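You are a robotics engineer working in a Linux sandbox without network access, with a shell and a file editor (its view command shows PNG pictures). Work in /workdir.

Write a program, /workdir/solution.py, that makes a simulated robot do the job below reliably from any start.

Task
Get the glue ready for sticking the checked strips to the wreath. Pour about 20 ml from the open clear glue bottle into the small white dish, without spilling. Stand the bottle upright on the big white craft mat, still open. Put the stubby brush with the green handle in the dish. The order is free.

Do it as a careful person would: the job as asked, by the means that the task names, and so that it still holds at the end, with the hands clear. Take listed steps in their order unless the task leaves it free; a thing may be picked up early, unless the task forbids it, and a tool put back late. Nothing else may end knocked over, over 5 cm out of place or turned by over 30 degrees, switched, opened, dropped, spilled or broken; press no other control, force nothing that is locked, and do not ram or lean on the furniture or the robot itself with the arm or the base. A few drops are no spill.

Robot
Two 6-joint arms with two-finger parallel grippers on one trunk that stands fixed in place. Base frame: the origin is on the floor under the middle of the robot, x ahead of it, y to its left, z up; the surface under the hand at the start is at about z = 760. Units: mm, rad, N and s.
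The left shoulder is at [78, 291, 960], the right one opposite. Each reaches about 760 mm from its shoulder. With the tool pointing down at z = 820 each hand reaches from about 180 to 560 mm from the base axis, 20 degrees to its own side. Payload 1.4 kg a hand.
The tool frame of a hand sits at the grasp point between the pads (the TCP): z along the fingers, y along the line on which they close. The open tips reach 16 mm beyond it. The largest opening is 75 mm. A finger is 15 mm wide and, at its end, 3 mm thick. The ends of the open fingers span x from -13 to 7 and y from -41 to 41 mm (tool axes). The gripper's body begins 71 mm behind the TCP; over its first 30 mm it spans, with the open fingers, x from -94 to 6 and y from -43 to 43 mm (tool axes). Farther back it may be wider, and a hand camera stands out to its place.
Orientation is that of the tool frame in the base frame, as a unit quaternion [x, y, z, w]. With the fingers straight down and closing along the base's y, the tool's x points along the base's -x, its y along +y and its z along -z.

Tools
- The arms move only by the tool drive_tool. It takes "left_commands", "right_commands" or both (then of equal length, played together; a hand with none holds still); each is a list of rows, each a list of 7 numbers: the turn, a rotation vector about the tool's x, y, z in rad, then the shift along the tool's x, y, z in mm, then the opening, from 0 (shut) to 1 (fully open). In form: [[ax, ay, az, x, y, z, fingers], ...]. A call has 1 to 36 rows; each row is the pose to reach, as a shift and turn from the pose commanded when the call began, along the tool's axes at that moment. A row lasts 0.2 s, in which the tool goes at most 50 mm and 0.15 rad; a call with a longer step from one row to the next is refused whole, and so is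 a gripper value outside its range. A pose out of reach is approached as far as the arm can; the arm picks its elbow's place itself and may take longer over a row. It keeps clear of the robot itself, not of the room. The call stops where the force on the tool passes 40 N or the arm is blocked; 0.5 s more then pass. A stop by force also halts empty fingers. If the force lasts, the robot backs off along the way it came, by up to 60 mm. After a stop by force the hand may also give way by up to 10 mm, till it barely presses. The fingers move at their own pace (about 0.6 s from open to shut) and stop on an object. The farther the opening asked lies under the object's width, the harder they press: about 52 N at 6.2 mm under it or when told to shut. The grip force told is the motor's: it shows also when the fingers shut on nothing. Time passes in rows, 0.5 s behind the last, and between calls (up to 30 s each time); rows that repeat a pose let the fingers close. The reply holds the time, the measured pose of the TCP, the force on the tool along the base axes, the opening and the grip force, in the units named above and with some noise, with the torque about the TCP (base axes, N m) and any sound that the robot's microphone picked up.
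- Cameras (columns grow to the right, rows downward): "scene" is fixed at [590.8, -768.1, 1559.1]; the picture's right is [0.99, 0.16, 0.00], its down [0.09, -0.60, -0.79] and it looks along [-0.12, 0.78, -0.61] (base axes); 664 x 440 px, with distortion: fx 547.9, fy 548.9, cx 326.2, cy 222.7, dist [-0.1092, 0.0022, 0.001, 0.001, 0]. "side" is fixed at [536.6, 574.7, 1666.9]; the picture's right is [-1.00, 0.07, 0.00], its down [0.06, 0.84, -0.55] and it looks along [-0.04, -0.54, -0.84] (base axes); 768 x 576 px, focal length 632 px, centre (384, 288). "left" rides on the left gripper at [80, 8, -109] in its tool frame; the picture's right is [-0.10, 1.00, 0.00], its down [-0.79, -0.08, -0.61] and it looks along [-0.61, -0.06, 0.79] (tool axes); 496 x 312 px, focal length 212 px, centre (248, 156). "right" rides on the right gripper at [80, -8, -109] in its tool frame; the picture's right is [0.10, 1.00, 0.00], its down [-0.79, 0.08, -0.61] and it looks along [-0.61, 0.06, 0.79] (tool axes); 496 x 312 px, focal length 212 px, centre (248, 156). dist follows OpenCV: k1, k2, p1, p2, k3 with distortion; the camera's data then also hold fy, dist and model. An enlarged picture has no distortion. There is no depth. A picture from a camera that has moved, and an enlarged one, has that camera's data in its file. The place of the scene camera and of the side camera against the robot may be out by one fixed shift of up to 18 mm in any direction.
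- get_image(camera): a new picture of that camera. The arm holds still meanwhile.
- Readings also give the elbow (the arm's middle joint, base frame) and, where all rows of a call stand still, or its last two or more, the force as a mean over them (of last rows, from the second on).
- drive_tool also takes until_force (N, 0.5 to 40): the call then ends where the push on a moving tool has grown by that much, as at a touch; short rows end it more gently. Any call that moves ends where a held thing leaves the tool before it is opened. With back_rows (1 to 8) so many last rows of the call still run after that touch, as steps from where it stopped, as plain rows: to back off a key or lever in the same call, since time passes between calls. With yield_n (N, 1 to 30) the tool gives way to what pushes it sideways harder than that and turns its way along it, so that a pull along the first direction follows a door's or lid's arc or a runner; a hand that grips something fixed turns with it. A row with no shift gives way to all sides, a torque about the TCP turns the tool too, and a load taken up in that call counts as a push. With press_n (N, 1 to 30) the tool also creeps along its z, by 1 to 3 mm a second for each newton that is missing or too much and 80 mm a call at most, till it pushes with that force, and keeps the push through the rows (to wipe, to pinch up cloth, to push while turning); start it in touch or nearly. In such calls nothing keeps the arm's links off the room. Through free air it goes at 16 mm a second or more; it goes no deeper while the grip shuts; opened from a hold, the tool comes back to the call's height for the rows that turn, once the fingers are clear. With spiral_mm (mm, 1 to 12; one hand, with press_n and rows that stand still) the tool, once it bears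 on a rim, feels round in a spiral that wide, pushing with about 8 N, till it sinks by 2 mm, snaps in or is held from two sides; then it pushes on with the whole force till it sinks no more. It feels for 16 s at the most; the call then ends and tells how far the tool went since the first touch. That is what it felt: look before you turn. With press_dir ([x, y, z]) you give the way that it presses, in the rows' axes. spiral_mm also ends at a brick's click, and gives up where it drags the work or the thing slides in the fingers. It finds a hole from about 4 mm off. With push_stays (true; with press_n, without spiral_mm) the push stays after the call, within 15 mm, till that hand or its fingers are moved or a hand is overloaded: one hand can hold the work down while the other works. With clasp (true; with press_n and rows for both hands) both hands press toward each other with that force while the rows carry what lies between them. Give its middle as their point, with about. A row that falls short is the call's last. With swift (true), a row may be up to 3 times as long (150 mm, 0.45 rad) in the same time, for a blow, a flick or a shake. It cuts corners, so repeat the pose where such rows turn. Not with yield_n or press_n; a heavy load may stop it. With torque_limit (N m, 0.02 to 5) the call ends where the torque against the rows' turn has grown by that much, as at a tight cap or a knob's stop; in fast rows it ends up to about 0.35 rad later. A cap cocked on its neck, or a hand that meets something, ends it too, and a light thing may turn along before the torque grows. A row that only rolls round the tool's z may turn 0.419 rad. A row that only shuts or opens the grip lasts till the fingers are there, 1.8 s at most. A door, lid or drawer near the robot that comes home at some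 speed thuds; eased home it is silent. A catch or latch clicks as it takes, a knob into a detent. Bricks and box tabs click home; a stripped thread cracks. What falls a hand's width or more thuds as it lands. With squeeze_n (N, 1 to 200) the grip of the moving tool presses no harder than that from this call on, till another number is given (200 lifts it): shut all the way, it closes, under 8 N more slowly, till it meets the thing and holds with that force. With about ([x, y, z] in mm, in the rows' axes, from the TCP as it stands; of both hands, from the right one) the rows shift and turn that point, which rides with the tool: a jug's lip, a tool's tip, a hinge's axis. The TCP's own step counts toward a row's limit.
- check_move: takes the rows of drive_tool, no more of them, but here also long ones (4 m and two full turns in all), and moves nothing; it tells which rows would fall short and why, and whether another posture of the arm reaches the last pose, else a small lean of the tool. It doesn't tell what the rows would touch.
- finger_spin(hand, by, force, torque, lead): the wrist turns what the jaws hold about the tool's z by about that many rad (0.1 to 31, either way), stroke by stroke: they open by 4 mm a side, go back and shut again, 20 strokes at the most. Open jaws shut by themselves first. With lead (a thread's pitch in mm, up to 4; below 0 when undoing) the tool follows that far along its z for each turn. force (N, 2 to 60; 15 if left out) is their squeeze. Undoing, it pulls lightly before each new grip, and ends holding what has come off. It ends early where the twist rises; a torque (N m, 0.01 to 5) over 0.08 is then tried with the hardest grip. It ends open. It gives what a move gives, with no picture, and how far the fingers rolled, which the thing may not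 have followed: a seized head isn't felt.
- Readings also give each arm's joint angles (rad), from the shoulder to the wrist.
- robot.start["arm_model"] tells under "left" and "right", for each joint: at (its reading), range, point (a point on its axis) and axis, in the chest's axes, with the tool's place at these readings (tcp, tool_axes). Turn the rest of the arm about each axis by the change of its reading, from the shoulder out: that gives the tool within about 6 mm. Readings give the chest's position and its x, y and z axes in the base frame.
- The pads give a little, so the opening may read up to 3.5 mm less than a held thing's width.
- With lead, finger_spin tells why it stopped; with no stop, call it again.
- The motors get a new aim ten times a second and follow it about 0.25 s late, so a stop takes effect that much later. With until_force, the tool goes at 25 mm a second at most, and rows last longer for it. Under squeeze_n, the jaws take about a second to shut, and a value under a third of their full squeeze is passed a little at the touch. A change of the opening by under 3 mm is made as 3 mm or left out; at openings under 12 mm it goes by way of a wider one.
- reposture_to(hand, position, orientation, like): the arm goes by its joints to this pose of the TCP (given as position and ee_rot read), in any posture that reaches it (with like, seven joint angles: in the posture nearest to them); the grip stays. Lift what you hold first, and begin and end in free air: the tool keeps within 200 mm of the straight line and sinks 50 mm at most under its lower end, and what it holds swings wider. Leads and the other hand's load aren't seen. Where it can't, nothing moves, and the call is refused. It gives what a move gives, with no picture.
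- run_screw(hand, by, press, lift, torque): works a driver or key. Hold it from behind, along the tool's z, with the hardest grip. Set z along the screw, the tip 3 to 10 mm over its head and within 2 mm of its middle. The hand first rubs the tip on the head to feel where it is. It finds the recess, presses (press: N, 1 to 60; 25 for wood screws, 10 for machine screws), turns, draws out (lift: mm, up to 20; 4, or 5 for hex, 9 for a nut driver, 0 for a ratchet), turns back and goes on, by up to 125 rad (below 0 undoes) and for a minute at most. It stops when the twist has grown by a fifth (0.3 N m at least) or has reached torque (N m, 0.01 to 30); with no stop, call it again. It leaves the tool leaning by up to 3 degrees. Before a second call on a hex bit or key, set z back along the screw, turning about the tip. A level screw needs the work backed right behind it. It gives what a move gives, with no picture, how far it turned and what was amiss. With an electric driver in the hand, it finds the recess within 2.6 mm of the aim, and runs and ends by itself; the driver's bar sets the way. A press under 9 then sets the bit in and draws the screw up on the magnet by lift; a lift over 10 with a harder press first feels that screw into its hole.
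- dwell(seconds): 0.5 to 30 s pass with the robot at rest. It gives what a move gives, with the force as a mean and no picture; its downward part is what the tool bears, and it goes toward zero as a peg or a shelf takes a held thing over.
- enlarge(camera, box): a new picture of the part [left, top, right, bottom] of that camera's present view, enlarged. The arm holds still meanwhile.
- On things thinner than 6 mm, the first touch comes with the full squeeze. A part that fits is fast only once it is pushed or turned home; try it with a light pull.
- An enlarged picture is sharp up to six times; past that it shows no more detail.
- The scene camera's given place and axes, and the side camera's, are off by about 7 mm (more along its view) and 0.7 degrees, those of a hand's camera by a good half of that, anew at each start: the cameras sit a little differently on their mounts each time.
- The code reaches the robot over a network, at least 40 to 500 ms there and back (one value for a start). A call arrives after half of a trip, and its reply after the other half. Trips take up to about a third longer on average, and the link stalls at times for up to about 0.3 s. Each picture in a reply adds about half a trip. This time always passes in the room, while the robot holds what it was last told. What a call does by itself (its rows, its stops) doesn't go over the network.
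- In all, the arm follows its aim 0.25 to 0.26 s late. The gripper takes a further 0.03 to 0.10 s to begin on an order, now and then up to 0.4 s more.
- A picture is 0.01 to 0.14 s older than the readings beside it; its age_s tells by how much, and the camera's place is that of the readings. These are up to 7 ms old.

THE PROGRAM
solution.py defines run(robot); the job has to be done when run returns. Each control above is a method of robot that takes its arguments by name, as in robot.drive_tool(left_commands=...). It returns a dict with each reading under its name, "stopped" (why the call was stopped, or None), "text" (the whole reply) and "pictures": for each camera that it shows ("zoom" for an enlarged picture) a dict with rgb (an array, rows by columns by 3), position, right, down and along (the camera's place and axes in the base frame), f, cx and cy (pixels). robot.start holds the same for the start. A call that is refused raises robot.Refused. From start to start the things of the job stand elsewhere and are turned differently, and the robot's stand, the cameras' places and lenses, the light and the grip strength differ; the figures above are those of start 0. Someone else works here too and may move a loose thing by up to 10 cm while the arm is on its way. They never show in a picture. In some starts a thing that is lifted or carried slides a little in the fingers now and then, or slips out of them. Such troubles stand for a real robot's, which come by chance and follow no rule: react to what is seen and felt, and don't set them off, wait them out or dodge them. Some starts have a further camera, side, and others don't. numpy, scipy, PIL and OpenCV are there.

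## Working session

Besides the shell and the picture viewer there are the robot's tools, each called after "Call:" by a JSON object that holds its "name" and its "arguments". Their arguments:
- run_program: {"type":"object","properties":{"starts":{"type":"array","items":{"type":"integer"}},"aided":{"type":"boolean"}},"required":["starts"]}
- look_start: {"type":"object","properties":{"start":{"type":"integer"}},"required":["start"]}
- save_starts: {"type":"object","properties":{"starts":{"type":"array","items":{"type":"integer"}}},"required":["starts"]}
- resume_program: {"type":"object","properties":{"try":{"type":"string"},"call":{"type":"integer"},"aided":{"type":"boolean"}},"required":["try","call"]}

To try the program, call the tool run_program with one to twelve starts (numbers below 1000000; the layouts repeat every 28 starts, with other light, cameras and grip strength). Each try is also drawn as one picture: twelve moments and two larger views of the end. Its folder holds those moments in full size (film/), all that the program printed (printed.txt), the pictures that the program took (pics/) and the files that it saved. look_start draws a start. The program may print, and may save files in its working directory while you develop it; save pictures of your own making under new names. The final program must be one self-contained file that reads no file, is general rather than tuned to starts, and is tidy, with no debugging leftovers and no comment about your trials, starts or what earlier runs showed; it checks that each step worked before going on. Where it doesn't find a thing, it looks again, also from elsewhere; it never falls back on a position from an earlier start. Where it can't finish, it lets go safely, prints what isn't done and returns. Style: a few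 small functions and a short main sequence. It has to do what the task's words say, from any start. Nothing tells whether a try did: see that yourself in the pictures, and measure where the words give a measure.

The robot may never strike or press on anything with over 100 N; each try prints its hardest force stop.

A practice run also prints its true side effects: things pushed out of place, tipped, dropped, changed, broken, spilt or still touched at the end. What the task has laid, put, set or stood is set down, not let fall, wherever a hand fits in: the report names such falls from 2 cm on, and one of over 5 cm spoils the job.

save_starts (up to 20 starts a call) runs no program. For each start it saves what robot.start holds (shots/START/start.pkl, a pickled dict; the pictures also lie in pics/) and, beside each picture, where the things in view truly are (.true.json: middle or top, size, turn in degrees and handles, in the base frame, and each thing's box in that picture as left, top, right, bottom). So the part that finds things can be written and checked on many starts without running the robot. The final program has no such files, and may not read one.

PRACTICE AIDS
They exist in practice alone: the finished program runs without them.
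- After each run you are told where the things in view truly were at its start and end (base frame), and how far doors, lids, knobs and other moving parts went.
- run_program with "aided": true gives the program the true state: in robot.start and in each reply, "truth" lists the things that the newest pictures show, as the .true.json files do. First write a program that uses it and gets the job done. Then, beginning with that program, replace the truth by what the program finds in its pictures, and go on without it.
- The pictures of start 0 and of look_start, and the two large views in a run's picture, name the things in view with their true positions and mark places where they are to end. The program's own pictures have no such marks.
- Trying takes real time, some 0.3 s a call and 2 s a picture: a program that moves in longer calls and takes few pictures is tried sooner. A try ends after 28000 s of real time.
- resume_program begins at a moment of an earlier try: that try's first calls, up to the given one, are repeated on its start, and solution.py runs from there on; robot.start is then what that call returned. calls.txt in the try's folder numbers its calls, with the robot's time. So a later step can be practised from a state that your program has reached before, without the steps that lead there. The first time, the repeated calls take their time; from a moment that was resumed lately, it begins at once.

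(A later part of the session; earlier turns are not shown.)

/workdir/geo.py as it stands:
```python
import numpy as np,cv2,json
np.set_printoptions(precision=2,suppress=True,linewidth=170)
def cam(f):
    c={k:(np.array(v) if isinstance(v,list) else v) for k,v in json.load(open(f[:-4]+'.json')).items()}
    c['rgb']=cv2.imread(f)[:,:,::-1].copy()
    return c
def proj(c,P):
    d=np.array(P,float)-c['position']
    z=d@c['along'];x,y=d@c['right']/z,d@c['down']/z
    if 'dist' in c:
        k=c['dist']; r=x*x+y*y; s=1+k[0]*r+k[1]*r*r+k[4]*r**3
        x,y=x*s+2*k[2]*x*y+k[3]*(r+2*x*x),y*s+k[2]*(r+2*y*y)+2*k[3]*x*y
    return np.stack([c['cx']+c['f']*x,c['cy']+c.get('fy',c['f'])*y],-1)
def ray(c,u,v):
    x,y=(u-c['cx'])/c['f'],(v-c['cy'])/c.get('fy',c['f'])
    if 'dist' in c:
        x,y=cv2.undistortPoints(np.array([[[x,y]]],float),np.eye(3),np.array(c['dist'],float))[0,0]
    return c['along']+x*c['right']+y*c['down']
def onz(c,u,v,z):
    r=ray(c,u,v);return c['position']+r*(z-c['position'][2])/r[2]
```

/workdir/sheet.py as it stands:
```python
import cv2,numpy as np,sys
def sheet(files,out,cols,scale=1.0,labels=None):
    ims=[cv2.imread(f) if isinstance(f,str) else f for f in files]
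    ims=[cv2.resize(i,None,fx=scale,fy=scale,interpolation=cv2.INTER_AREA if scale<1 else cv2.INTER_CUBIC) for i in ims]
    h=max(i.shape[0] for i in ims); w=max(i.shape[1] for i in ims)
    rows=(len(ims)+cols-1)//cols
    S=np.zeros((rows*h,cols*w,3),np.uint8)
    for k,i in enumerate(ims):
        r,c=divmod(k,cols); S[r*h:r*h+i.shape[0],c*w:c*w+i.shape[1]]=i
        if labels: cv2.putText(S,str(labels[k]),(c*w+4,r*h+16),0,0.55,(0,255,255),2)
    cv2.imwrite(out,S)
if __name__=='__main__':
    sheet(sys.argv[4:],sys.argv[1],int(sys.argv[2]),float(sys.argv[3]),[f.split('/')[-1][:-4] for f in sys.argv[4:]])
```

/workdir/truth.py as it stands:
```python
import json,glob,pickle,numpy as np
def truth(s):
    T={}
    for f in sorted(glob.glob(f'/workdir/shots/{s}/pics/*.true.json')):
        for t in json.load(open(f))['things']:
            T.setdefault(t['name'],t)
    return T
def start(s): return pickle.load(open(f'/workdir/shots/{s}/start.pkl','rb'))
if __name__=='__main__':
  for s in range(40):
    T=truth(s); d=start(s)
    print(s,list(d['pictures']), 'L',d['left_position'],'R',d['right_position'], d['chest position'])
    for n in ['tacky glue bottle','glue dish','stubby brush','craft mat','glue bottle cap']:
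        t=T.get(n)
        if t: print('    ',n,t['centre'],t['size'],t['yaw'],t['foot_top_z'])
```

Call:
{"name": "run_program", "arguments": {"starts": [400,401,402,403,404,405,406,407,408,409,410,411]}}

```text
start 400: the program ran to its end; ended at 341 s after 113 calls; force stops 0; side effects: none; picture: runs/037_start400/film.png
truly, at the start (base frame, mm): tacky glue bottle middle [323.0, -273.0, 818.0], turned 47.0 degrees; glue dish middle [417.0, 22.0, 775.0], turned 93.0 degrees; craft mat middle [683.0, 2.0, 761.0], turned -90.0 degrees; stubby brush middle [365.0, -130.0, 767.0], turned 141.0 degrees; glue bottle cap middle [250.0, -330.0, 779.0], turned -90.0 degrees; spring clamp middle [393.0, 155.0, 765.0], turned -75.0 degrees; fifth clamp jaw middle [405.0, 162.0, 765.0], turned to -0.0 degrees (shut 0.0, open 34.0); spring clamp middle [413.0, 220.0, 765.0], turned -24.0 degrees; fourth clamp jaw middle [415.0, 233.0, 765.0], turned to -0.0 degrees (shut 0.0, open 34.0); glue stick middle [473.0, -398.0, 774.0], slid to 0.0 (shut 0.0, open 60.0); spring clamp middle [406.0, 273.0, 765.0], turned 22.0 degrees; third clamp jaw middle [398.0, 284.0, 765.0], turned to -0.0 degrees (shut 0.0, open 34.0); spring clamp middle [412.0, 329.0, 765.0], turned -12.0 degrees; glue gun middle [587.0, -432.0, 774.0], turned 6.0 degrees; second clamp jaw middle [411.0, 343.0, 765.0], turned to -0.0 degrees (shut 0.0, open 34.0); clear ruler middle [623.0, -297.0, 763.0], turned -85.0 degrees
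truly, at the end (base frame, mm): tacky glue bottle middle [570.0, -183.0, 820.0], turned 53.0 degrees; glue dish middle [417.0, 22.0, 775.0], turned 93.0 degrees; craft mat middle [683.0, 2.0, 761.0], turned -90.0 degrees; stubby brush middle [425.0, 25.0, 785.0], turned -160.0 degrees; glue bottle cap middle [250.0, -330.0, 779.0], turned -90.0 degrees
truly, parts that move: fifth clamp jaw turns from 0 (shut) to 34 (open) degrees: -0 at the start, -0 to -0 on the way, -0 at the end; fourth clamp jaw turns from 0 (shut) to 34 (open) degrees: -0 at the start, -0 to -0 on the way, -0 at the end; glue stick slides from 0 (shut) to 60 (open) mm: 0 at the start, 0 to 0 on the way, 0 at the end; third clamp jaw turns from 0 (shut) to 34 (open) degrees: -0 at the start, -0 to -0 on the way, -0 at the end; second clamp jaw turns from 0 (shut) to 34 (open) degrees: -0 at the start, -0 to -0 on the way, -0 at the end; glue gun trigger turns from 0 (shut) to 17 (open) degrees: -0 at the start, -0 to -0 on the way, -0 at the end; glue gun switch slides from 0 (shut) to 6 (open) mm: -0 at the start, -0 to -0 on the way, -0 at the end
put_brush: the brush is not where it was seen
The dish holds about 19.7 ml of glue.

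start 401: the program ran to its end; ended at 372 s after 115 calls; force stops 0; side effects: none; picture: runs/037_start401/film.png
truly, at the start (base frame, mm): tacky glue bottle middle [429.0, 190.0, 818.0], turned 32.0 degrees; glue dish middle [211.0, 163.0, 775.0], turned 33.0 degrees; craft mat middle [446.0, 520.0, 761.0], turned -45.0 degrees; stubby brush middle [338.0, 49.0, 767.0], turned -70.0 degrees; spring clamp middle [133.0, 423.0, 765.0], turned -30.0 degrees; glue bottle cap middle [375.0, -21.0, 779.0], turned -45.0 degrees; near fabric edge middle [363.0, 564.0, 771.0], its own corners [[344.0, 560.0, 764.0], [445.0, 390.0, 763.0], [478.0, 414.0, 765.0], [372.0, 575.0, 772.0]], 67% lying open; check fabric middle [411.0, 581.0, 774.0], its own corners [[373.0, 575.0, 772.0], [478.0, 415.0, 767.0], [521.0, 414.0, 771.0], [427.0, 590.0, 779.0]], 48% lying open; thread tangle middle [500.0, 494.0, 764.0]; far fabric edge middle [454.0, 584.0, 773.0], its own corners [[427.0, 590.0, 780.0], [522.0, 415.0, 772.0], [547.0, 432.0, 766.0], [462.0, 593.0, 763.0]], 47% lying open; spring clamp middle [23.0, 559.0, 765.0], turned 33.0 degrees; clear ruler middle [615.0, 266.0, 763.0], turned -40.0 degrees; second clamp jaw middle [13.0, 569.0, 765.0], turned to -0.0 degrees (shut 0.0, open 34.0); sponge middle [803.0, -223.0, 776.0]; glue stick middle [581.0, 88.0, 774.0], slid to 0.0 (shut 0.0, open 60.0); spring clamp middle [-13.0, 593.0, 765.0], turned 55.0 degrees
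truly, at the end (base frame, mm): tacky glue bottle middle [243.0, 596.0, 820.0], turned -48.0 degrees; glue dish middle [211.0, 163.0, 775.0], turned 33.0 degrees; craft mat middle [446.0, 520.0, 761.0], turned -45.0 degrees; stubby brush middle [213.0, 171.0, 785.0], turned -103.0 degrees; spring clamp middle [23.0, 559.0, 765.0], turned 33.0 degrees; second clamp jaw middle [13.0, 569.0, 765.0], turned to -0.0 degrees (shut 0.0, open 34.0); spring clamp middle [-13.0, 593.0, 765.0], turned 55.0 degrees; first clamp jaw middle [-26.0, 597.0, 765.0], turned to -0.0 degrees (shut 0.0, open 34.0); spring clamp middle [133.0, 423.0, 765.0], turned -30.0 degrees; wire wreath ring middle [-71.0, 750.0, 767.0], turned -33.0 degrees; near fabric edge middle [363.0, 564.0, 771.0], its own corners [[344.0, 560.0, 764.0], [445.0, 390.0, 763.0], [478.0, 414.0, 765.0], [372.0, 575.0, 772.0]], 67% lying open
truly, parts that move: second clamp jaw turns from 0 (shut) to 34 (open) degrees: -0 at the start, -0 to -0 on the way, -0 at the end; glue stick slides from 0 (shut) to 60 (open) mm: 0 at the start, 0 to 0 on the way, 0 at the end; first clamp jaw turns from 0 (shut) to 34 (open) degrees: -0 at the start, -0 to -0 on the way, -0 at the end; glue gun trigger turns from 0 (shut) to 17 (open) degrees: -0 at the start, -0 to -0 on the way, -0 at the end; glue gun switch slides from 0 (shut) to 6 (open) mm: -0 at the start, -0 to -0 on the way, -0 at the end; fifth clamp jaw turns from 0 (shut) to 34 (open) degrees: -0 at the start, -0 to -0 on the way, -0 at the end; fourth clamp jaw turns from 0 (shut) to 34 (open) degrees: -0 at the start, -0 to -0 on the way, -0 at the end; third clamp jaw turns from 0 (shut) to 34 (open) degrees: -0 at the start, -0 to -0 on the way, -0 at the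 end
put_brush: the brush is not where it was seen
The dish holds about 19.7 ml of glue.

start 402: the program ran to its end; ended at 270 s after 95 calls; force stops 0; side effects: none; picture: runs/037_start402/film.png
truly, at the start (base frame, mm): tacky glue bottle middle [431.0, -223.0, 818.0], turned -1.0 degrees; glue dish middle [412.0, -104.0, 775.0], turned 164.0 degrees; craft mat middle [683.0, 2.0, 761.0], turned -90.0 degrees; stubby brush middle [237.0, -176.0, 767.0], turned 150.0 degrees; glue bottle cap middle [250.0, -330.0, 779.0], turned -90.0 degrees; spring clamp middle [393.0, 155.0, 765.0], turned -75.0 degrees; fifth clamp jaw middle [405.0, 162.0, 765.0], turned to -0.0 degrees (shut 0.0, open 34.0); glue stick middle [473.0, -398.0, 774.0], slid to 0.0 (shut 0.0, open 60.0); spring clamp middle [413.0, 220.0, 765.0], turned -24.0 degrees; fourth clamp jaw middle [415.0, 233.0, 765.0], turned to -0.0 degrees (shut 0.0, open 34.0); spring clamp middle [406.0, 273.0, 765.0], turned 22.0 degrees; third clamp jaw middle [398.0, 284.0, 765.0], turned to -0.0 degrees (shut 0.0, open 34.0); glue gun middle [586.0, -432.0, 774.0], turned 6.0 degrees; glue gun switch middle [524.0, -477.0, 789.0], slid to -0.0 (shut 0.0, open 6.0); glue gun trigger middle [566.0, -427.0, 774.0], turned to -0.0 degrees (shut 0.0, open 17.0); clear ruler middle [623.0, -297.0, 763.0], turned -85.0 degrees
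truly, at the end (base frame, mm): tacky glue bottle middle [567.0, -188.0, 820.0], turned 2.0 degrees; glue dish middle [412.0, -104.0, 775.0], turned 164.0 degrees; craft mat middle [683.0, 2.0, 761.0], turned -90.0 degrees; stubby brush middle [415.0, -93.0, 785.0], turned -88.0 degrees; glue bottle cap middle [250.0, -330.0, 779.0], turned -90.0 degrees
truly, parts that move: fifth clamp jaw turns from 0 (shut) to 34 (open) degrees: -0 at the start, -0 to -0 on the way, -0 at the end; glue stick slides from 0 (shut) to 60 (open) mm: 0 at the start, 0 to 0 on the way, 0 at the end; fourth clamp jaw turns from 0 (shut) to 34 (open) degrees: -0 at the start, -0 to -0 on the way, -0 at the end; third clamp jaw turns from 0 (shut) to 34 (open) degrees: -0 at the start, -0 to -0 on the way, -0 at the end; glue gun switch slides from 0 (shut) to 6 (open) mm: -0 at the start, -0 to -0 on the way, -0 at the end; glue gun trigger turns from 0 (shut) to 17 (open) degrees: -0 at the start, -0 to -0 on the way, -0 at the end; first clamp jaw turns from 0 (shut) to 34 (open) degrees: -0 at the start, -0 to -0 on the way, -0 at the end; second clamp jaw turns from 0 (shut) to 34 (open) degrees: -0 at the start, -0 to -0 on the way, -0 at the end
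The dish holds about 20.3 ml of glue.

start 403: the program ran to its end; ended at 290 s after 106 calls; force stops 0; side effects: none; picture: runs/037_start403/film.png
truly, at the start (base frame, mm): tacky glue bottle middle [400.0, -322.0, 818.0], turned 171.0 degrees; glue dish middle [422.0, 25.0, 775.0], turned -35.0 degrees; craft mat middle [733.0, 2.0, 761.0], turned -90.0 degrees; stubby brush middle [293.0, -137.0, 767.0], turned 62.0 degrees; glue bottle cap middle [300.0, -330.0, 779.0], turned -90.0 degrees; spring clamp middle [443.0, 155.0, 765.0], turned -75.0 degrees; fifth clamp jaw middle [455.0, 162.0, 765.0], turned to -0.0 degrees (shut 0.0, open 34.0); spring clamp middle [463.0, 220.0, 765.0], turned -24.0 degrees; glue stick middle [523.0, -398.0, 774.0], slid to 0.0 (shut 0.0, open 60.0); fourth clamp jaw middle [465.0, 233.0, 765.0], turned to -0.0 degrees (shut 0.0, open 34.0); spring clamp middle [456.0, 273.0, 765.0], turned 22.0 degrees; third clamp jaw middle [448.0, 284.0, 765.0], turned to -0.0 degrees (shut 0.0, open 34.0); glue gun middle [636.0, -432.0, 774.0], turned 6.0 degrees; spring clamp middle [462.0, 329.0, 765.0], turned -12.0 degrees; glue gun switch middle [574.0, -477.0, 789.0], slid to -0.0 (shut 0.0, open 6.0); second clamp jaw middle [462.0, 343.0, 765.0], turned to -0.0 degrees (shut 0.0, open 34.0)
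truly, at the end (base frame, mm): tacky glue bottle middle [610.0, -209.0, 820.0], turned -161.0 degrees; glue dish middle [422.0, 25.0, 775.0], turned -35.0 degrees; craft mat middle [733.0, 2.0, 761.0], turned -90.0 degrees; stubby brush middle [430.0, 21.0, 785.0], turned 156.0 degrees; glue bottle cap middle [300.0, -330.0, 779.0], turned -90.0 degrees
truly, parts that move: fifth clamp jaw turns from 0 (shut) to 34 (open) degrees: -0 at the start, -0 to -0 on the way, -0 at the end; glue stick slides from 0 (shut) to 60 (open) mm: 0 at the start, 0 to 0 on the way, 0 at the end; fourth clamp jaw turns from 0 (shut) to 34 (open) degrees: -0 at the start, -0 to -0 on the way, -0 at the end; third clamp jaw turns from 0 (shut) to 34 (open) degrees: -0 at the start, -0 to -0 on the way, -0 at the end; glue gun switch slides from 0 (shut) to 6 (open) mm: -0 at the start, -0 to -0 on the way, -0 at the end; second clamp jaw turns from 0 (shut) to 34 (open) degrees: -0 at the start, -0 to -0 on the way, -0 at the end; glue gun trigger turns from 0 (shut) to 17 (open) degrees: -0 at the start, -0 to -0 on the way, -0 at the end; first clamp jaw turns from 0 (shut) to 34 (open) degrees: -0 at the start, -0 to -0 on the way, -0 at the end
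The dish holds about 23.5 ml of glue.

start 404: the program ran to its end; ended at 315 s after 110 calls; force stops 0; side effects: none; picture: runs/037_start404/film.png
truly, at the start (base frame, mm): tacky glue bottle middle [411.0, -243.0, 818.0], turned 42.0 degrees; glue dish middle [344.0, 83.0, 775.0], turned 128.0 degrees; craft mat middle [783.0, 52.0, 761.0], turned -90.0 degrees; stubby brush middle [314.0, -82.0, 767.0], turned 31.0 degrees; glue bottle cap middle [350.0, -280.0, 779.0], turned -90.0 degrees; spring clamp middle [493.0, 205.0, 765.0], turned -75.0 degrees; fifth clamp jaw middle [505.0, 212.0, 765.0], turned to -0.0 degrees (shut 0.0, open 34.0); spring clamp middle [513.0, 270.0, 765.0], turned -24.0 degrees; fourth clamp jaw middle [515.0, 283.0, 765.0], turned to -0.0 degrees (shut 0.0, open 34.0); spring clamp middle [506.0, 323.0, 765.0], turned 22.0 degrees; glue stick middle [573.0, -348.0, 774.0], slid to 0.0 (shut 0.0, open 60.0); third clamp jaw middle [498.0, 334.0, 765.0], turned to -0.0 degrees (shut 0.0, open 34.0); sponge middle [510.0, -725.0, 776.0]; spring clamp middle [512.0, 379.0, 765.0], turned -12.0 degrees
truly, at the end (base frame, mm): tacky glue bottle middle [627.0, -150.0, 820.0], turned 38.0 degrees; glue dish middle [344.0, 83.0, 775.0], turned 128.0 degrees; craft mat middle [783.0, 52.0, 761.0], turned -90.0 degrees; stubby brush middle [339.0, 90.0, 785.0], turned -54.0 degrees
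truly, parts that move: fifth clamp jaw turns from 0 (shut) to 34 (open) degrees: -0 at the start, -0 to -0 on the way, -0 at the end; fourth clamp jaw turns from 0 (shut) to 34 (open) degrees: -0 at the start, -0 to -0 on the way, -0 at the end; glue stick slides from 0 (shut) to 60 (open) mm: 0 at the start, 0 to 0 on the way, 0 at the end; third clamp jaw turns from 0 (shut) to 34 (open) degrees: -0 at the start, -0 to -0 on the way, -0 at the end; glue gun trigger turns from 0 (shut) to 17 (open) degrees: -0 at the start, -0 to -0 on the way, -0 at the end; second clamp jaw turns from 0 (shut) to 34 (open) degrees: -0 at the start, -0 to -0 on the way, -0 at the end; first clamp jaw turns from 0 (shut) to 34 (open) degrees: -0 at the start, -0 to -0 on the way, -0 at the end; glue gun switch slides from 0 (shut) to 6 (open) mm: -0 at the start, -0 to -0 on the way, -0 at the end
put_brush: the fingers missed the brush
The dish holds about 21.6 ml of glue.

start 405: the program ran to its end; ended at 506 s after 174 calls; force stops 0; side effects: none; picture: runs/037_start405/film.png
truly, at the start (base frame, mm): tacky glue bottle middle [400.0, -291.0, 818.0], turned 120.0 degrees; glue dish middle [314.0, 115.0, 775.0], turned -88.0 degrees; craft mat middle [733.0, 52.0, 761.0], turned -90.0 degrees; stubby brush middle [211.0, -40.0, 767.0], turned 161.0 degrees; glue bottle cap middle [300.0, -280.0, 779.0], turned -90.0 degrees; spring clamp middle [443.0, 205.0, 765.0], turned -75.0 degrees; fifth clamp jaw middle [455.0, 212.0, 765.0], turned to -0.0 degrees (shut 0.0, open 34.0); spring clamp middle [463.0, 270.0, 765.0], turned -24.0 degrees; fourth clamp jaw middle [465.0, 283.0, 765.0], turned to -0.0 degrees (shut 0.0, open 34.0); spring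 clamp middle [456.0, 323.0, 765.0], turned 22.0 degrees; third clamp jaw middle [448.0, 334.0, 765.0], turned to -0.0 degrees (shut 0.0, open 34.0); glue stick middle [523.0, -348.0, 774.0], slid to 0.0 (shut 0.0, open 60.0); spring clamp middle [462.0, 379.0, 765.0], turned -12.0 degrees
truly, at the end (base frame, mm): tacky glue bottle middle [604.0, -148.0, 820.0], turned 158.0 degrees; glue dish middle [314.0, 115.0, 775.0], turned -88.0 degrees; craft mat middle [733.0, 52.0, 761.0], turned -90.0 degrees; stubby brush middle [322.0, 110.0, 785.0], turned 147.0 degrees; glue bottle cap middle [300.0, -280.0, 779.0], turned -90.0 degrees
truly, parts that move: fifth clamp jaw turns from 0 (shut) to 34 (open) degrees: -0 at the start, -0 to -0 on the way, -0 at the end; fourth clamp jaw turns from 0 (shut) to 34 (open) degrees: -0 at the start, -0 to -0 on the way, -0 at the end; third clamp jaw turns from 0 (shut) to 34 (open) degrees: -0 at the start, -0 to -0 on the way, -0 at the end; glue stick slides from 0 (shut) to 60 (open) mm: 0 at the start, 0 to 0 on the way, 0 at the end; glue gun trigger turns from 0 (shut) to 17 (open) degrees: -0 at the start, -0 to -0 on the way, -0 at the end; glue gun switch slides from 0 (shut) to 6 (open) mm: -0 at the start, -0 to -0 on the way, -0 at the end; second clamp jaw turns from 0 (shut) to 34 (open) degrees: -0 at the start, -0 to -0 on the way, -0 at the end; first clamp jaw turns from 0 (shut) to 34 (open) degrees: -0 at the start, -0 to -0 on the way, -0 at the end
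pour_glue: the bottle left the fingers
put_brush: the brush left the fingers
The dish holds about 21.6 ml of glue.

start 406: the program ran to its end; ended at 399 s after 132 calls; force stops 0; side effects: none; picture: runs/037_start406/film.png
truly, at the start (base frame, mm): tacky glue bottle middle [456.0, -138.0, 818.0], turned -109.0 degrees; glue dish middle [351.0, 66.0, 775.0], turned -166.0 degrees; craft mat middle [783.0, 102.0, 761.0], turned -90.0 degrees; stubby brush middle [393.0, -52.0, 767.0], turned 125.0 degrees; glue bottle cap middle [350.0, -230.0, 779.0], turned -90.0 degrees; spring clamp middle [493.0, 255.0, 765.0], turned -75.0 degrees; fifth clamp jaw middle [505.0, 262.0, 765.0], turned to -0.0 degrees (shut 0.0, open 34.0); sponge middle [510.0, -675.0, 776.0]; spring clamp middle [513.0, 320.0, 765.0], turned -24.0 degrees; glue stick middle [573.0, -298.0, 774.0], slid to 0.0 (shut 0.0, open 60.0); fourth clamp jaw middle [515.0, 333.0, 765.0], turned to -0.0 degrees (shut 0.0, open 34.0); glue gun switch middle [624.0, -377.0, 789.0], slid to -0.0 (shut 0.0, open 6.0); spring clamp middle [506.0, 373.0, 765.0], turned 22.0 degrees; third clamp jaw middle [498.0, 384.0, 765.0], turned to -0.0 degrees (shut 0.0, open 34.0)
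truly, at the end (base frame, mm): tacky glue bottle middle [635.0, 354.0, 820.0], turned 135.0 degrees; glue dish middle [351.0, 66.0, 775.0], turned -166.0 degrees; craft mat middle [783.0, 102.0, 761.0], turned -90.0 degrees; stubby brush middle [349.0, 77.0, 786.0], turned -98.0 degrees
truly, parts that move: fifth clamp jaw turns from 0 (shut) to 34 (open) degrees: -0 at the start, -0 to -0 on the way, -0 at the end; glue stick slides from 0 (shut) to 60 (open) mm: 0 at the start, 0 to 0 on the way, 0 at the end; fourth clamp jaw turns from 0 (shut) to 34 (open) degrees: -0 at the start, -0 to -0 on the way, -0 at the end; glue gun switch slides from 0 (shut) to 6 (open) mm: -0 at the start, -0 to -0 on the way, -0 at the end; third clamp jaw turns from 0 (shut) to 34 (open) degrees: -0 at the start, -0 to -0 on the way, -0 at the end; glue gun trigger turns from 0 (shut) to 17 (open) degrees: -0 at the start, -0 to -0 on the way, -0 at the end; second clamp jaw turns from 0 (shut) to 34 (open) degrees: -0 at the start, -0 to -0 on the way, -0 at the end; first clamp jaw turns from 0 (shut) to 34 (open) degrees: -0 at the start, -0 to -0 on the way, -0 at the end
stand_bottle: the bottle is not where it was seen
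The dish holds about 20.3 ml of glue.

start 407: the program ran to its end; ended at 271 s after 92 calls; force stops 0; side effects: none; picture: runs/037_start407/film.png
truly, at the start (base frame, mm): tacky glue bottle middle [417.0, -203.0, 818.0], turned -141.0 degrees; glue dish middle [382.0, 127.0, 775.0], turned -153.0 degrees; craft mat middle [783.0, 52.0, 761.0], turned -90.0 degrees; stubby brush middle [278.0, -214.0, 767.0], turned -170.0 degrees; spring clamp middle [493.0, 205.0, 765.0], turned -75.0 degrees; glue bottle cap middle [350.0, -280.0, 779.0], turned -90.0 degrees; fifth clamp jaw middle [505.0, 212.0, 765.0], turned to -0.0 degrees (shut 0.0, open 34.0); spring clamp middle [513.0, 270.0, 765.0], turned -24.0 degrees; fourth clamp jaw middle [515.0, 283.0, 765.0], turned to -0.0 degrees (shut 0.0, open 34.0); spring clamp middle [506.0, 323.0, 765.0], turned 22.0 degrees; third clamp jaw middle [498.0, 334.0, 765.0], turned to -0.0 degrees (shut 0.0, open 34.0); spring clamp middle [512.0, 379.0, 765.0], turned -12.0 degrees; second clamp jaw middle [512.0, 393.0, 765.0], turned to -0.0 degrees (shut 0.0, open 34.0); glue stick middle [573.0, -348.0, 774.0], slid to 0.0 (shut 0.0, open 60.0); sponge middle [510.0, -725.0, 776.0]; spring clamp middle [510.0, 428.0, 765.0], turned 10.0 degrees
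truly, at the end (base frame, mm): tacky glue bottle middle [614.0, -163.0, 820.0], turned 78.0 degrees; glue dish middle [382.0, 127.0, 775.0], turned -153.0 degrees; craft mat middle [783.0, 52.0, 761.0], turned -90.0 degrees; stubby brush middle [379.0, 137.0, 785.0], turned -85.0 degrees
truly, parts that move: fifth clamp jaw turns from 0 (shut) to 34 (open) degrees: -0 at the start, -0 to -0 on the way, -0 at the end; fourth clamp jaw turns from 0 (shut) to 34 (open) degrees: -0 at the start, -0 to -0 on the way, -0 at the end; third clamp jaw turns from 0 (shut) to 34 (open) degrees: -0 at the start, -0 to -0 on the way, -0 at the end; second clamp jaw turns from 0 (shut) to 34 (open) degrees: -0 at the start, -0 to -0 on the way, -0 at the end; glue stick slides from 0 (shut) to 60 (open) mm: 0 at the start, 0 to 0 on the way, 0 at the end; glue gun trigger turns from 0 (shut) to 17 (open) degrees: -0 at the start, -0 to -0 on the way, -0 at the end; first clamp jaw turns from 0 (shut) to 34 (open) degrees: -0 at the start, -0 to -0 on the way, -0 at the end; glue gun switch slides from 0 (shut) to 6 (open) mm: -0 at the start, -0 to -0 on the way, -0 at the end
The dish holds about 22.2 ml of glue.

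start 408: the program ran to its end; ended at 618 s after 199 calls; force stops 0; side effects: none; picture: runs/037_start408/film.png
truly, at the start (base frame, mm): tacky glue bottle middle [323.0, -224.0, 818.0], turned -58.0 degrees; glue dish middle [465.0, 8.0, 775.0], turned 121.0 degrees; craft mat middle [733.0, 52.0, 761.0], turned -90.0 degrees; stubby brush middle [313.0, -52.0, 767.0], turned 161.0 degrees; glue bottle cap middle [300.0, -280.0, 779.0], turned -90.0 degrees; spring clamp middle [443.0, 205.0, 765.0], turned -75.0 degrees; fifth clamp jaw middle [455.0, 212.0, 765.0], turned to -0.0 degrees (shut 0.0, open 34.0); spring clamp middle [463.0, 270.0, 765.0], turned -24.0 degrees; glue stick middle [523.0, -348.0, 774.0], slid to 0.0 (shut 0.0, open 60.0); fourth clamp jaw middle [465.0, 283.0, 765.0], turned to -0.0 degrees (shut 0.0, open 34.0); spring clamp middle [456.0, 323.0, 765.0], turned 22.0 degrees; third clamp jaw middle [448.0, 334.0, 765.0], turned to -0.0 degrees (shut 0.0, open 34.0); glue gun middle [636.0, -382.0, 774.0], turned 6.0 degrees; spring clamp middle [462.0, 379.0, 765.0], turned -12.0 degrees; glue gun trigger middle [616.0, -377.0, 774.0], turned to -0.0 degrees (shut 0.0, open 17.0); second clamp jaw middle [462.0, 393.0, 765.0], turned to -0.0 degrees (shut 0.0, open 34.0)
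truly, at the end (base frame, mm): tacky glue bottle middle [592.0, -147.0, 820.0], turned 161.0 degrees; glue dish middle [465.0, 8.0, 775.0], turned 121.0 degrees; craft mat middle [733.0, 52.0, 761.0], turned -90.0 degrees; stubby brush middle [476.0, 9.0, 785.0], turned -157.0 degrees; glue bottle cap middle [300.0, -280.0, 779.0], turned -90.0 degrees
truly, parts that move: fifth clamp jaw turns from 0 (shut) to 34 (open) degrees: -0 at the start, -0 to -0 on the way, -0 at the end; glue stick slides from 0 (shut) to 60 (open) mm: 0 at the start, 0 to 0 on the way, 0 at the end; fourth clamp jaw turns from 0 (shut) to 34 (open) degrees: -0 at the start, -0 to -0 on the way, -0 at the end; third clamp jaw turns from 0 (shut) to 34 (open) degrees: -0 at the start, -0 to -0 on the way, -0 at the end; glue gun trigger turns from 0 (shut) to 17 (open) degrees: -0 at the start, -0 to -0 on the way, -0 at the end; second clamp jaw turns from 0 (shut) to 34 (open) degrees: -0 at the start, -0 to -0 on the way, -0 at the end; glue gun switch slides from 0 (shut) to 6 (open) mm: -0 at the start, -0 to -0 on the way, -0 at the end
pour_glue: the bottle has to be taken anew, at 14 ml
put_brush: the brush left the fingers
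The dish holds about 21.0 ml of glue.

start 409: the program ran to its end; ended at 445 s after 155 calls; force stops 0; side effects: stencil brush tipped; picture: runs/037_start409/film.png
truly, at the start (base frame, mm): tacky glue bottle middle [391.0, -60.0, 818.0], turned 8.0 degrees; glue dish middle [297.0, 69.0, 775.0], turned -70.0 degrees; craft mat middle [733.0, 102.0, 761.0], turned -90.0 degrees; stubby brush middle [282.0, -141.0, 767.0], turned 177.0 degrees; glue bottle cap middle [300.0, -230.0, 779.0], turned -90.0 degrees; spring clamp middle [443.0, 255.0, 765.0], turned -75.0 degrees; fifth clamp jaw middle [455.0, 262.0, 765.0], turned to -0.0 degrees (shut 0.0, open 34.0); spring clamp middle [463.0, 320.0, 765.0], turned -24.0 degrees; glue stick middle [523.0, -298.0, 774.0], slid to 0.0 (shut 0.0, open 60.0); fourth clamp jaw middle [465.0, 333.0, 765.0], turned to -0.0 degrees (shut 0.0, open 34.0); spring clamp middle [456.0, 373.0, 765.0], turned 22.0 degrees; third clamp jaw middle [448.0, 384.0, 765.0], turned to -0.0 degrees (shut 0.0, open 34.0); spring clamp middle [462.0, 429.0, 765.0], turned -12.0 degrees; glue gun middle [636.0, -332.0, 774.0], turned 6.0 degrees; second clamp jaw middle [462.0, 443.0, 765.0], turned to -0.0 degrees (shut 0.0, open 34.0); glue gun trigger middle [616.0, -327.0, 774.0], turned to -0.0 degrees (shut 0.0, open 17.0)
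truly, at the end (base frame, mm): tacky glue bottle middle [561.0, -90.0, 820.0], turned -21.0 degrees; glue dish middle [300.0, 65.0, 775.0], turned -68.0 degrees; craft mat middle [733.0, 102.0, 761.0], turned -90.0 degrees; stubby brush middle [303.0, 76.0, 786.0], turned -87.0 degrees; glue bottle cap middle [300.0, -230.0, 779.0], turned -90.0 degrees
truly, parts that move: fifth clamp jaw turns from 0 (shut) to 34 (open) degrees: -0 at the start, -0 to -0 on the way, -0 at the end; glue stick slides from 0 (shut) to 60 (open) mm: 0 at the start, 0 to 0 on the way, 0 at the end; fourth clamp jaw turns from 0 (shut) to 34 (open) degrees: -0 at the start, -0 to -0 on the way, -0 at the end; third clamp jaw turns from 0 (shut) to 34 (open) degrees: -0 at the start, -0 to -0 on the way, -0 at the end; second clamp jaw turns from 0 (shut) to 34 (open) degrees: -0 at the start, -0 to -0 on the way, -0 at the end; glue gun trigger turns from 0 (shut) to 17 (open) degrees: -0 at the start, -0 to -0 on the way, -0 at the end; first clamp jaw turns from 0 (shut) to 34 (open) degrees: -0 at the start, -0 to -0 on the way, -0 at the end; glue gun switch slides from 0 (shut) to 6 (open) mm: -0 at the start, -0 to -0 on the way, -0 at the end
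put_brush: the brush left the fingers
The dish holds about 19.7 ml of glue.

start 410: the program ran to its end; ended at 708 s after 238 calls; force stops 0; side effects: none; picture: runs/037_start410/film.png
truly, at the start (base frame, mm): tacky glue bottle middle [149.0, -473.0, 818.0], turned 161.0 degrees; glue dish middle [348.0, -180.0, 775.0], turned 140.0 degrees; craft mat middle [591.0, -517.0, 761.0], turned -135.0 degrees; stubby brush middle [221.0, -410.0, 767.0], turned -160.0 degrees; spring clamp middle [494.0, -204.0, 765.0], turned -120.0 degrees; fifth clamp jaw middle [507.0, -208.0, 765.0], turned to -0.0 degrees (shut 0.0, open 34.0); glue stick middle [159.0, -652.0, 774.0], slid to 0.0 (shut 0.0, open 60.0); spring clamp middle [554.0, -172.0, 765.0], turned -69.0 degrees; fourth clamp jaw middle [565.0, -164.0, 765.0], turned to -0.0 degrees (shut 0.0, open 34.0)
truly, at the end (base frame, mm): tacky glue bottle middle [366.0, -573.0, 820.0], turned 127.0 degrees; glue dish middle [348.0, -180.0, 775.0], turned 140.0 degrees; craft mat middle [591.0, -517.0, 761.0], turned -135.0 degrees; stubby brush middle [348.0, -171.0, 785.0], turned -91.0 degrees; glue stick middle [159.0, -652.0, 774.0], slid to 0.0 (shut 0.0, open 60.0); glue gun middle [215.0, -756.0, 774.0], turned -39.0 degrees; glue gun trigger middle [205.0, -737.0, 774.0], turned to -0.0 degrees (shut 0.0, open 17.0); sponge middle [-152.0, -873.0, 776.0]; clear ruler middle [337.0, -686.0, 763.0], turned -130.0 degrees
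truly, parts that move: fifth clamp jaw turns from 0 (shut) to 34 (open) degrees: -0 at the start, -0 to -0 on the way, -0 at the end; glue stick slides from 0 (shut) to 60 (open) mm: 0 at the start, 0 to 0 on the way, 0 at the end; fourth clamp jaw turns from 0 (shut) to 34 (open) degrees: -0 at the start, -0 to -0 on the way, -0 at the end; glue gun trigger turns from 0 (shut) to 17 (open) degrees: -0 at the start, -0 to -0 on the way, -0 at the end; third clamp jaw turns from 0 (shut) to 34 (open) degrees: -0 at the start, -0 to -0 on the way, -0 at the end; second clamp jaw turns from 0 (shut) to 34 (open) degrees: -0 at the start, -0 to -0 on the way, -0 at the end; first clamp jaw turns from 0 (shut) to 34 (open) degrees: -0 at the start, -0 to -0 on the way, -0 at the end
pour_glue: the bottle is not where it was seen
pour_glue: the bottle is not where it was seen
pour_glue: the bottle has to be taken anew, at 11 ml
The dish holds about 20.3 ml of glue.

start 411: the program ran to its end; ended at 464 s after 140 calls; force stops 0; side effects: none; picture: runs/037_start411/film.png
truly, at the start (base frame, mm): tacky glue bottle middle [642.0, -15.0, 818.0], turned -165.0 degrees; glue dish middle [513.0, 41.0, 775.0], turned -161.0 degrees; craft mat middle [764.0, 273.0, 761.0], turned -45.0 degrees; stubby brush middle [500.0, -181.0, 767.0], turned 142.0 degrees; spring clamp middle [452.0, 176.0, 765.0], turned -30.0 degrees; spring clamp middle [419.0, 235.0, 765.0], turned 21.0 degrees; third clamp jaw middle [363.0, 270.0, 765.0], turned to -0.0 degrees (shut 0.0, open 34.0); spring clamp middle [376.0, 268.0, 765.0], turned 67.0 degrees; fourth clamp jaw middle [411.0, 247.0, 765.0], turned to -0.0 degrees (shut 0.0, open 34.0); fifth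 clamp jaw middle [455.0, 189.0, 765.0], turned to -0.0 degrees (shut 0.0, open 34.0); spring clamp middle [342.0, 312.0, 765.0], turned 33.0 degrees; second clamp jaw middle [331.0, 321.0, 765.0], turned to -0.0 degrees (shut 0.0, open 34.0); spring clamp middle [305.0, 345.0, 765.0], turned 55.0 degrees; first clamp jaw middle [292.0, 350.0, 765.0], turned to -0.0 degrees (shut 0.0, open 34.0); wire wreath ring middle [247.0, 502.0, 767.0], turned -33.0 degrees
truly, at the end (base frame, mm): tacky glue bottle middle [555.0, 308.0, 820.0], turned -58.0 degrees; glue dish middle [513.0, 44.0, 775.0], turned -162.0 degrees; craft mat middle [764.0, 273.0, 761.0], turned -45.0 degrees; stubby brush middle [522.0, 45.0, 785.0], turned -178.0 degrees; wire wreath ring middle [247.0, 502.0, 767.0], turned -33.0 degrees; fabric strip middle [196.0, 744.0, 762.0], its own corners [[41.0, 566.0, 762.0], [394.0, 872.0, 760.0], [371.0, 907.0, 760.0], [12.0, 595.0, 765.0]], 100% lying open; first clamp jaw middle [292.0, 350.0, 765.0], turned to -0.0 degrees (shut 0.0, open 34.0); spring clamp middle [305.0, 345.0, 765.0], turned 55.0 degrees; stringy fabric strip middle [274.0, 715.0, 762.0], its own corners [[107.0, 550.0, 760.0], [482.0, 831.0, 763.0], [460.0, 866.0, 761.0], [77.0, 579.0, 765.0]], 100% lying open; fabric strip middle [174.0, 822.0, 762.0], its own corners [[24.0, 638.0, 762.0], [360.0, 967.0, 760.0], [333.0, 999.0, 760.0], [-5.0, 668.0, 760.0]], 100% lying open; second clamp jaw middle [331.0, 321.0, 765.0], turned to -0.0 degrees (shut 0.0, open 34.0); spring clamp middle [342.0, 312.0, 765.0], turned 33.0 degrees
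truly, parts that move: third clamp jaw turns from 0 (shut) to 34 (open) degrees: -0 at the start, -0 to -0 on the way, -0 at the end; fourth clamp jaw turns from 0 (shut) to 34 (open) degrees: -0 at the start, -0 to -0 on the way, -0 at the end; fifth clamp jaw turns from 0 (shut) to 34 (open) degrees: -0 at the start, -0 to -0 on the way, -0 at the end; second clamp jaw turns from 0 (shut) to 34 (open) degrees: -0 at the start, -0 to -0 on the way, -0 at the end; first clamp jaw turns from 0 (shut) to 34 (open) degrees: -0 at the start, -0 to -0 on the way, -0 at the end; glue stick slides from 0 (shut) to 60 (open) mm: 0 at the start, 0 to 0 on the way, 0 at the end
put_brush: the brush is not where it was seen
The dish holds about 21.0 ml of glue.
```

View /workdir/runs/037_start409/film.png

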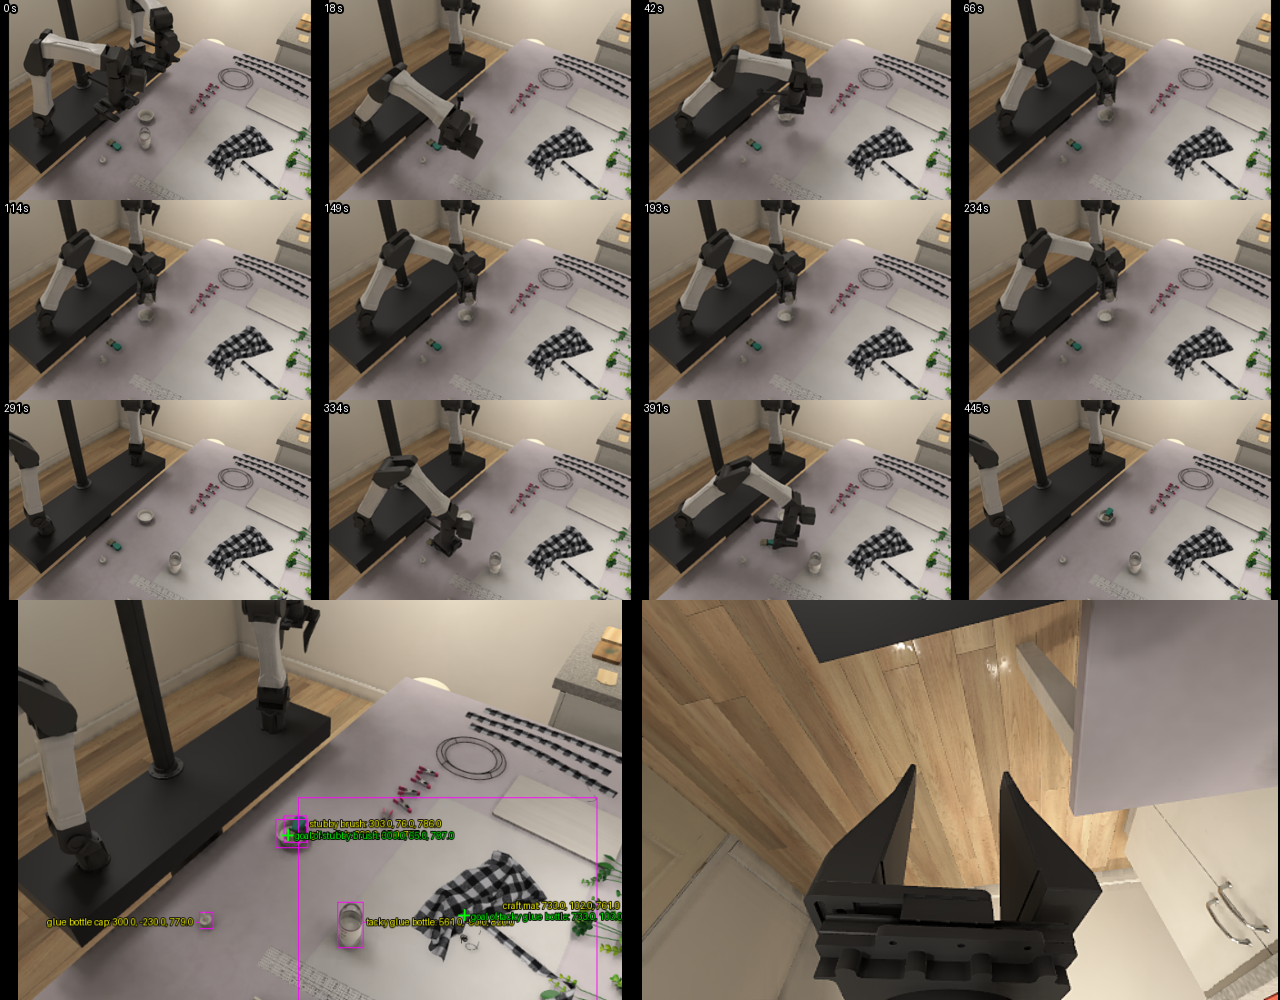

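```bash
cd /workdir; cat runs/037_start409/calls.txt | sed -n 60,160p | cut -c1-170; ls runs/037_start409/pics | grep png | tail -45 | tr '\n' ' '
```

```text
60 196.0 s get_image
61 204.0 s drive_tool
62 206.7 s dwell
63 206.8 s get_image
64 214.2 s drive_tool
65 216.9 s dwell
66 217.1 s get_image
67 224.1 s drive_tool
68 226.8 s dwell
69 227.0 s get_image
70 234.3 s drive_tool
71 237.2 s dwell
72 237.3 s get_image
73 244.8 s drive_tool
74 247.5 s dwell
75 247.7 s get_image
76 251.1 s drive_tool
77 255.7 s drive_tool
78 259.9 s drive_tool
79 264.2 s drive_tool
80 264.4 s get_image
81 267.7 s drive_tool
82 272.0 s drive_tool
83 276.3 s drive_tool
84 277.4 s drive_tool
85 279.8 s drive_tool
86 281.9 s drive_tool
87 282.1 s get_image
88 287.9 s drive_tool
89 291.2 s drive_tool
90 291.4 s get_image
91 295.9 s get_image
92 305.4 s drive_tool
93 305.6 s get_image
94 308.2 s drive_tool
95 308.4 s get_image
96 310.1 s drive_tool
97 311.0 s drive_tool
98 315.3 s drive_tool
99 319.6 s drive_tool
100 319.8 s get_image
101 321.1 s drive_tool
102 322.0 s drive_tool
103 322.9 s drive_tool
104 324.2 s drive_tool
105 328.9 s drive_tool
106 333.8 s drive_tool
107 336.1 s drive_tool
108 337.6 s drive_tool
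109 340.3 s drive_tool
110 341.5 s drive_tool
111 343.6 s drive_tool
112 348.9 s drive_tool
113 349.1 s get_image
114 356.6 s drive_tool
115 360.5 s drive_tool
116 360.7 s get_image
117 362.7 s drive_tool
118 366.8 s drive_tool
119 370.9 s drive_tool
120 371.0 s get_image
121 378.4 s drive_tool
122 381.5 s drive_tool
123 381.7 s get_image
124 384.4 s drive_tool
125 384.6 s get_image
126 386.3 s drive_tool
127 387.2 s drive_tool
128 391.5 s drive_tool
129 395.7 s drive_tool
130 395.9 s get_image
131 397.6 s drive_tool
132 398.5 s drive_tool
133 399.8 s drive_tool
134 400.7 s drive_tool
135 405.6 s drive_tool
136 410.1 s drive_tool
137 412.3 s drive_tool
138 414.1 s drive_tool
139 418.4 s drive_tool
140 418.5 s get_image
141 420.4 s drive_tool
142 420.6 s get_image
143 423.3 s drive_tool
144 424.4 s drive_tool
145 425.3 s drive_tool
146 426.2 s drive_tool
147 427.9 s drive_tool
148 429.2 s drive_tool
149 430.2 s drive_tool
150 432.5 s drive_tool
151 434.4 s drive_tool
152 436.4 s drive_tool
153 436.6 s get_image
154 441.5 s drive_tool
155 445.4 s drive_tool
000_right.png 000_scene.png 000_side.png 004_scene.png 007_right.png 009_right.png 012_right.png 018_right.png 025_right.png 027_right.png 028_right.png 032_right.png 036_right.png 040_right.png 044_right.png 048_right.png 052_right.png 056_right.png 060_right.png 064_right.png 068_right.png 072_right.png 076_right.png 080_right.png 084_right.png 088_right.png 091_right.png 095_right.png 099_right.png 105_right.png 113_right.png 116_scene.png 117_scene.png 119_right.png 121_right.png 127_right.png 141_scene.png 144_right.png 149_scene.png 152_right.png 154_right.png 160_right.png 171_right.png 173_right.png 185_right.png 
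```

```bash
cd /workdir; python3 - <<'E'
from dv import *
d='runs/037_start409/pics/'
fs=['121_right','127_right','141_scene','144_right','152_right','154_right','160_right','171_right','185_right']
ims=[]
for f in fs:
    im=cv2.imread(d+f+'.png');im=cv2.resize(im,(496,312),interpolation=cv2.INTER_AREA);cv2.putText(im,f,(4,14),0,.5,(0,0,255),1);ims.append(im)
cv2.imwrite('v/a.png',np.vstack([np.hstack(ims[i:i+3]) for i in range(0,9,3)]))
E
ls runs/037_start409 runs/037_start409/film; cat runs/037_start409/printed.txt; grep -l "brush left the fingers" runs/*/printed.txt; grep -l "brush tipped" -r runs/*/*.txt | head -20
```

```text
runs/037_start409:
calls.txt
film
film.png
pics
printed.txt
solution.py

runs/037_start409/film:
00_0s.png
01_18s.png
02_42s.png
03_66s.png
04_114s.png
05_149s.png
06_193s.png
07_234s.png
08_291s.png
09_334s.png
10_391s.png
11_445s.png
put_brush: the brush left the fingers
The dish holds about 19.7 ml of glue.
runs/011_start3/printed.txt
runs/018_start14/printed.txt
runs/021_start34/printed.txt
runs/021_start43/printed.txt
runs/023_start34/printed.txt
runs/024_start33/printed.txt
runs/026_start60/printed.txt
runs/026_start69/printed.txt
runs/026_start78/printed.txt
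runs/028_start14/printed.txt
runs/028_start74/printed.txt
runs/028_start78/printed.txt
runs/029_start34/printed.txt
runs/029_start87/printed.txt
runs/029_start97/printed.txt
runs/037_start405/printed.txt
runs/037_start408/printed.txt
runs/037_start409/printed.txt
```

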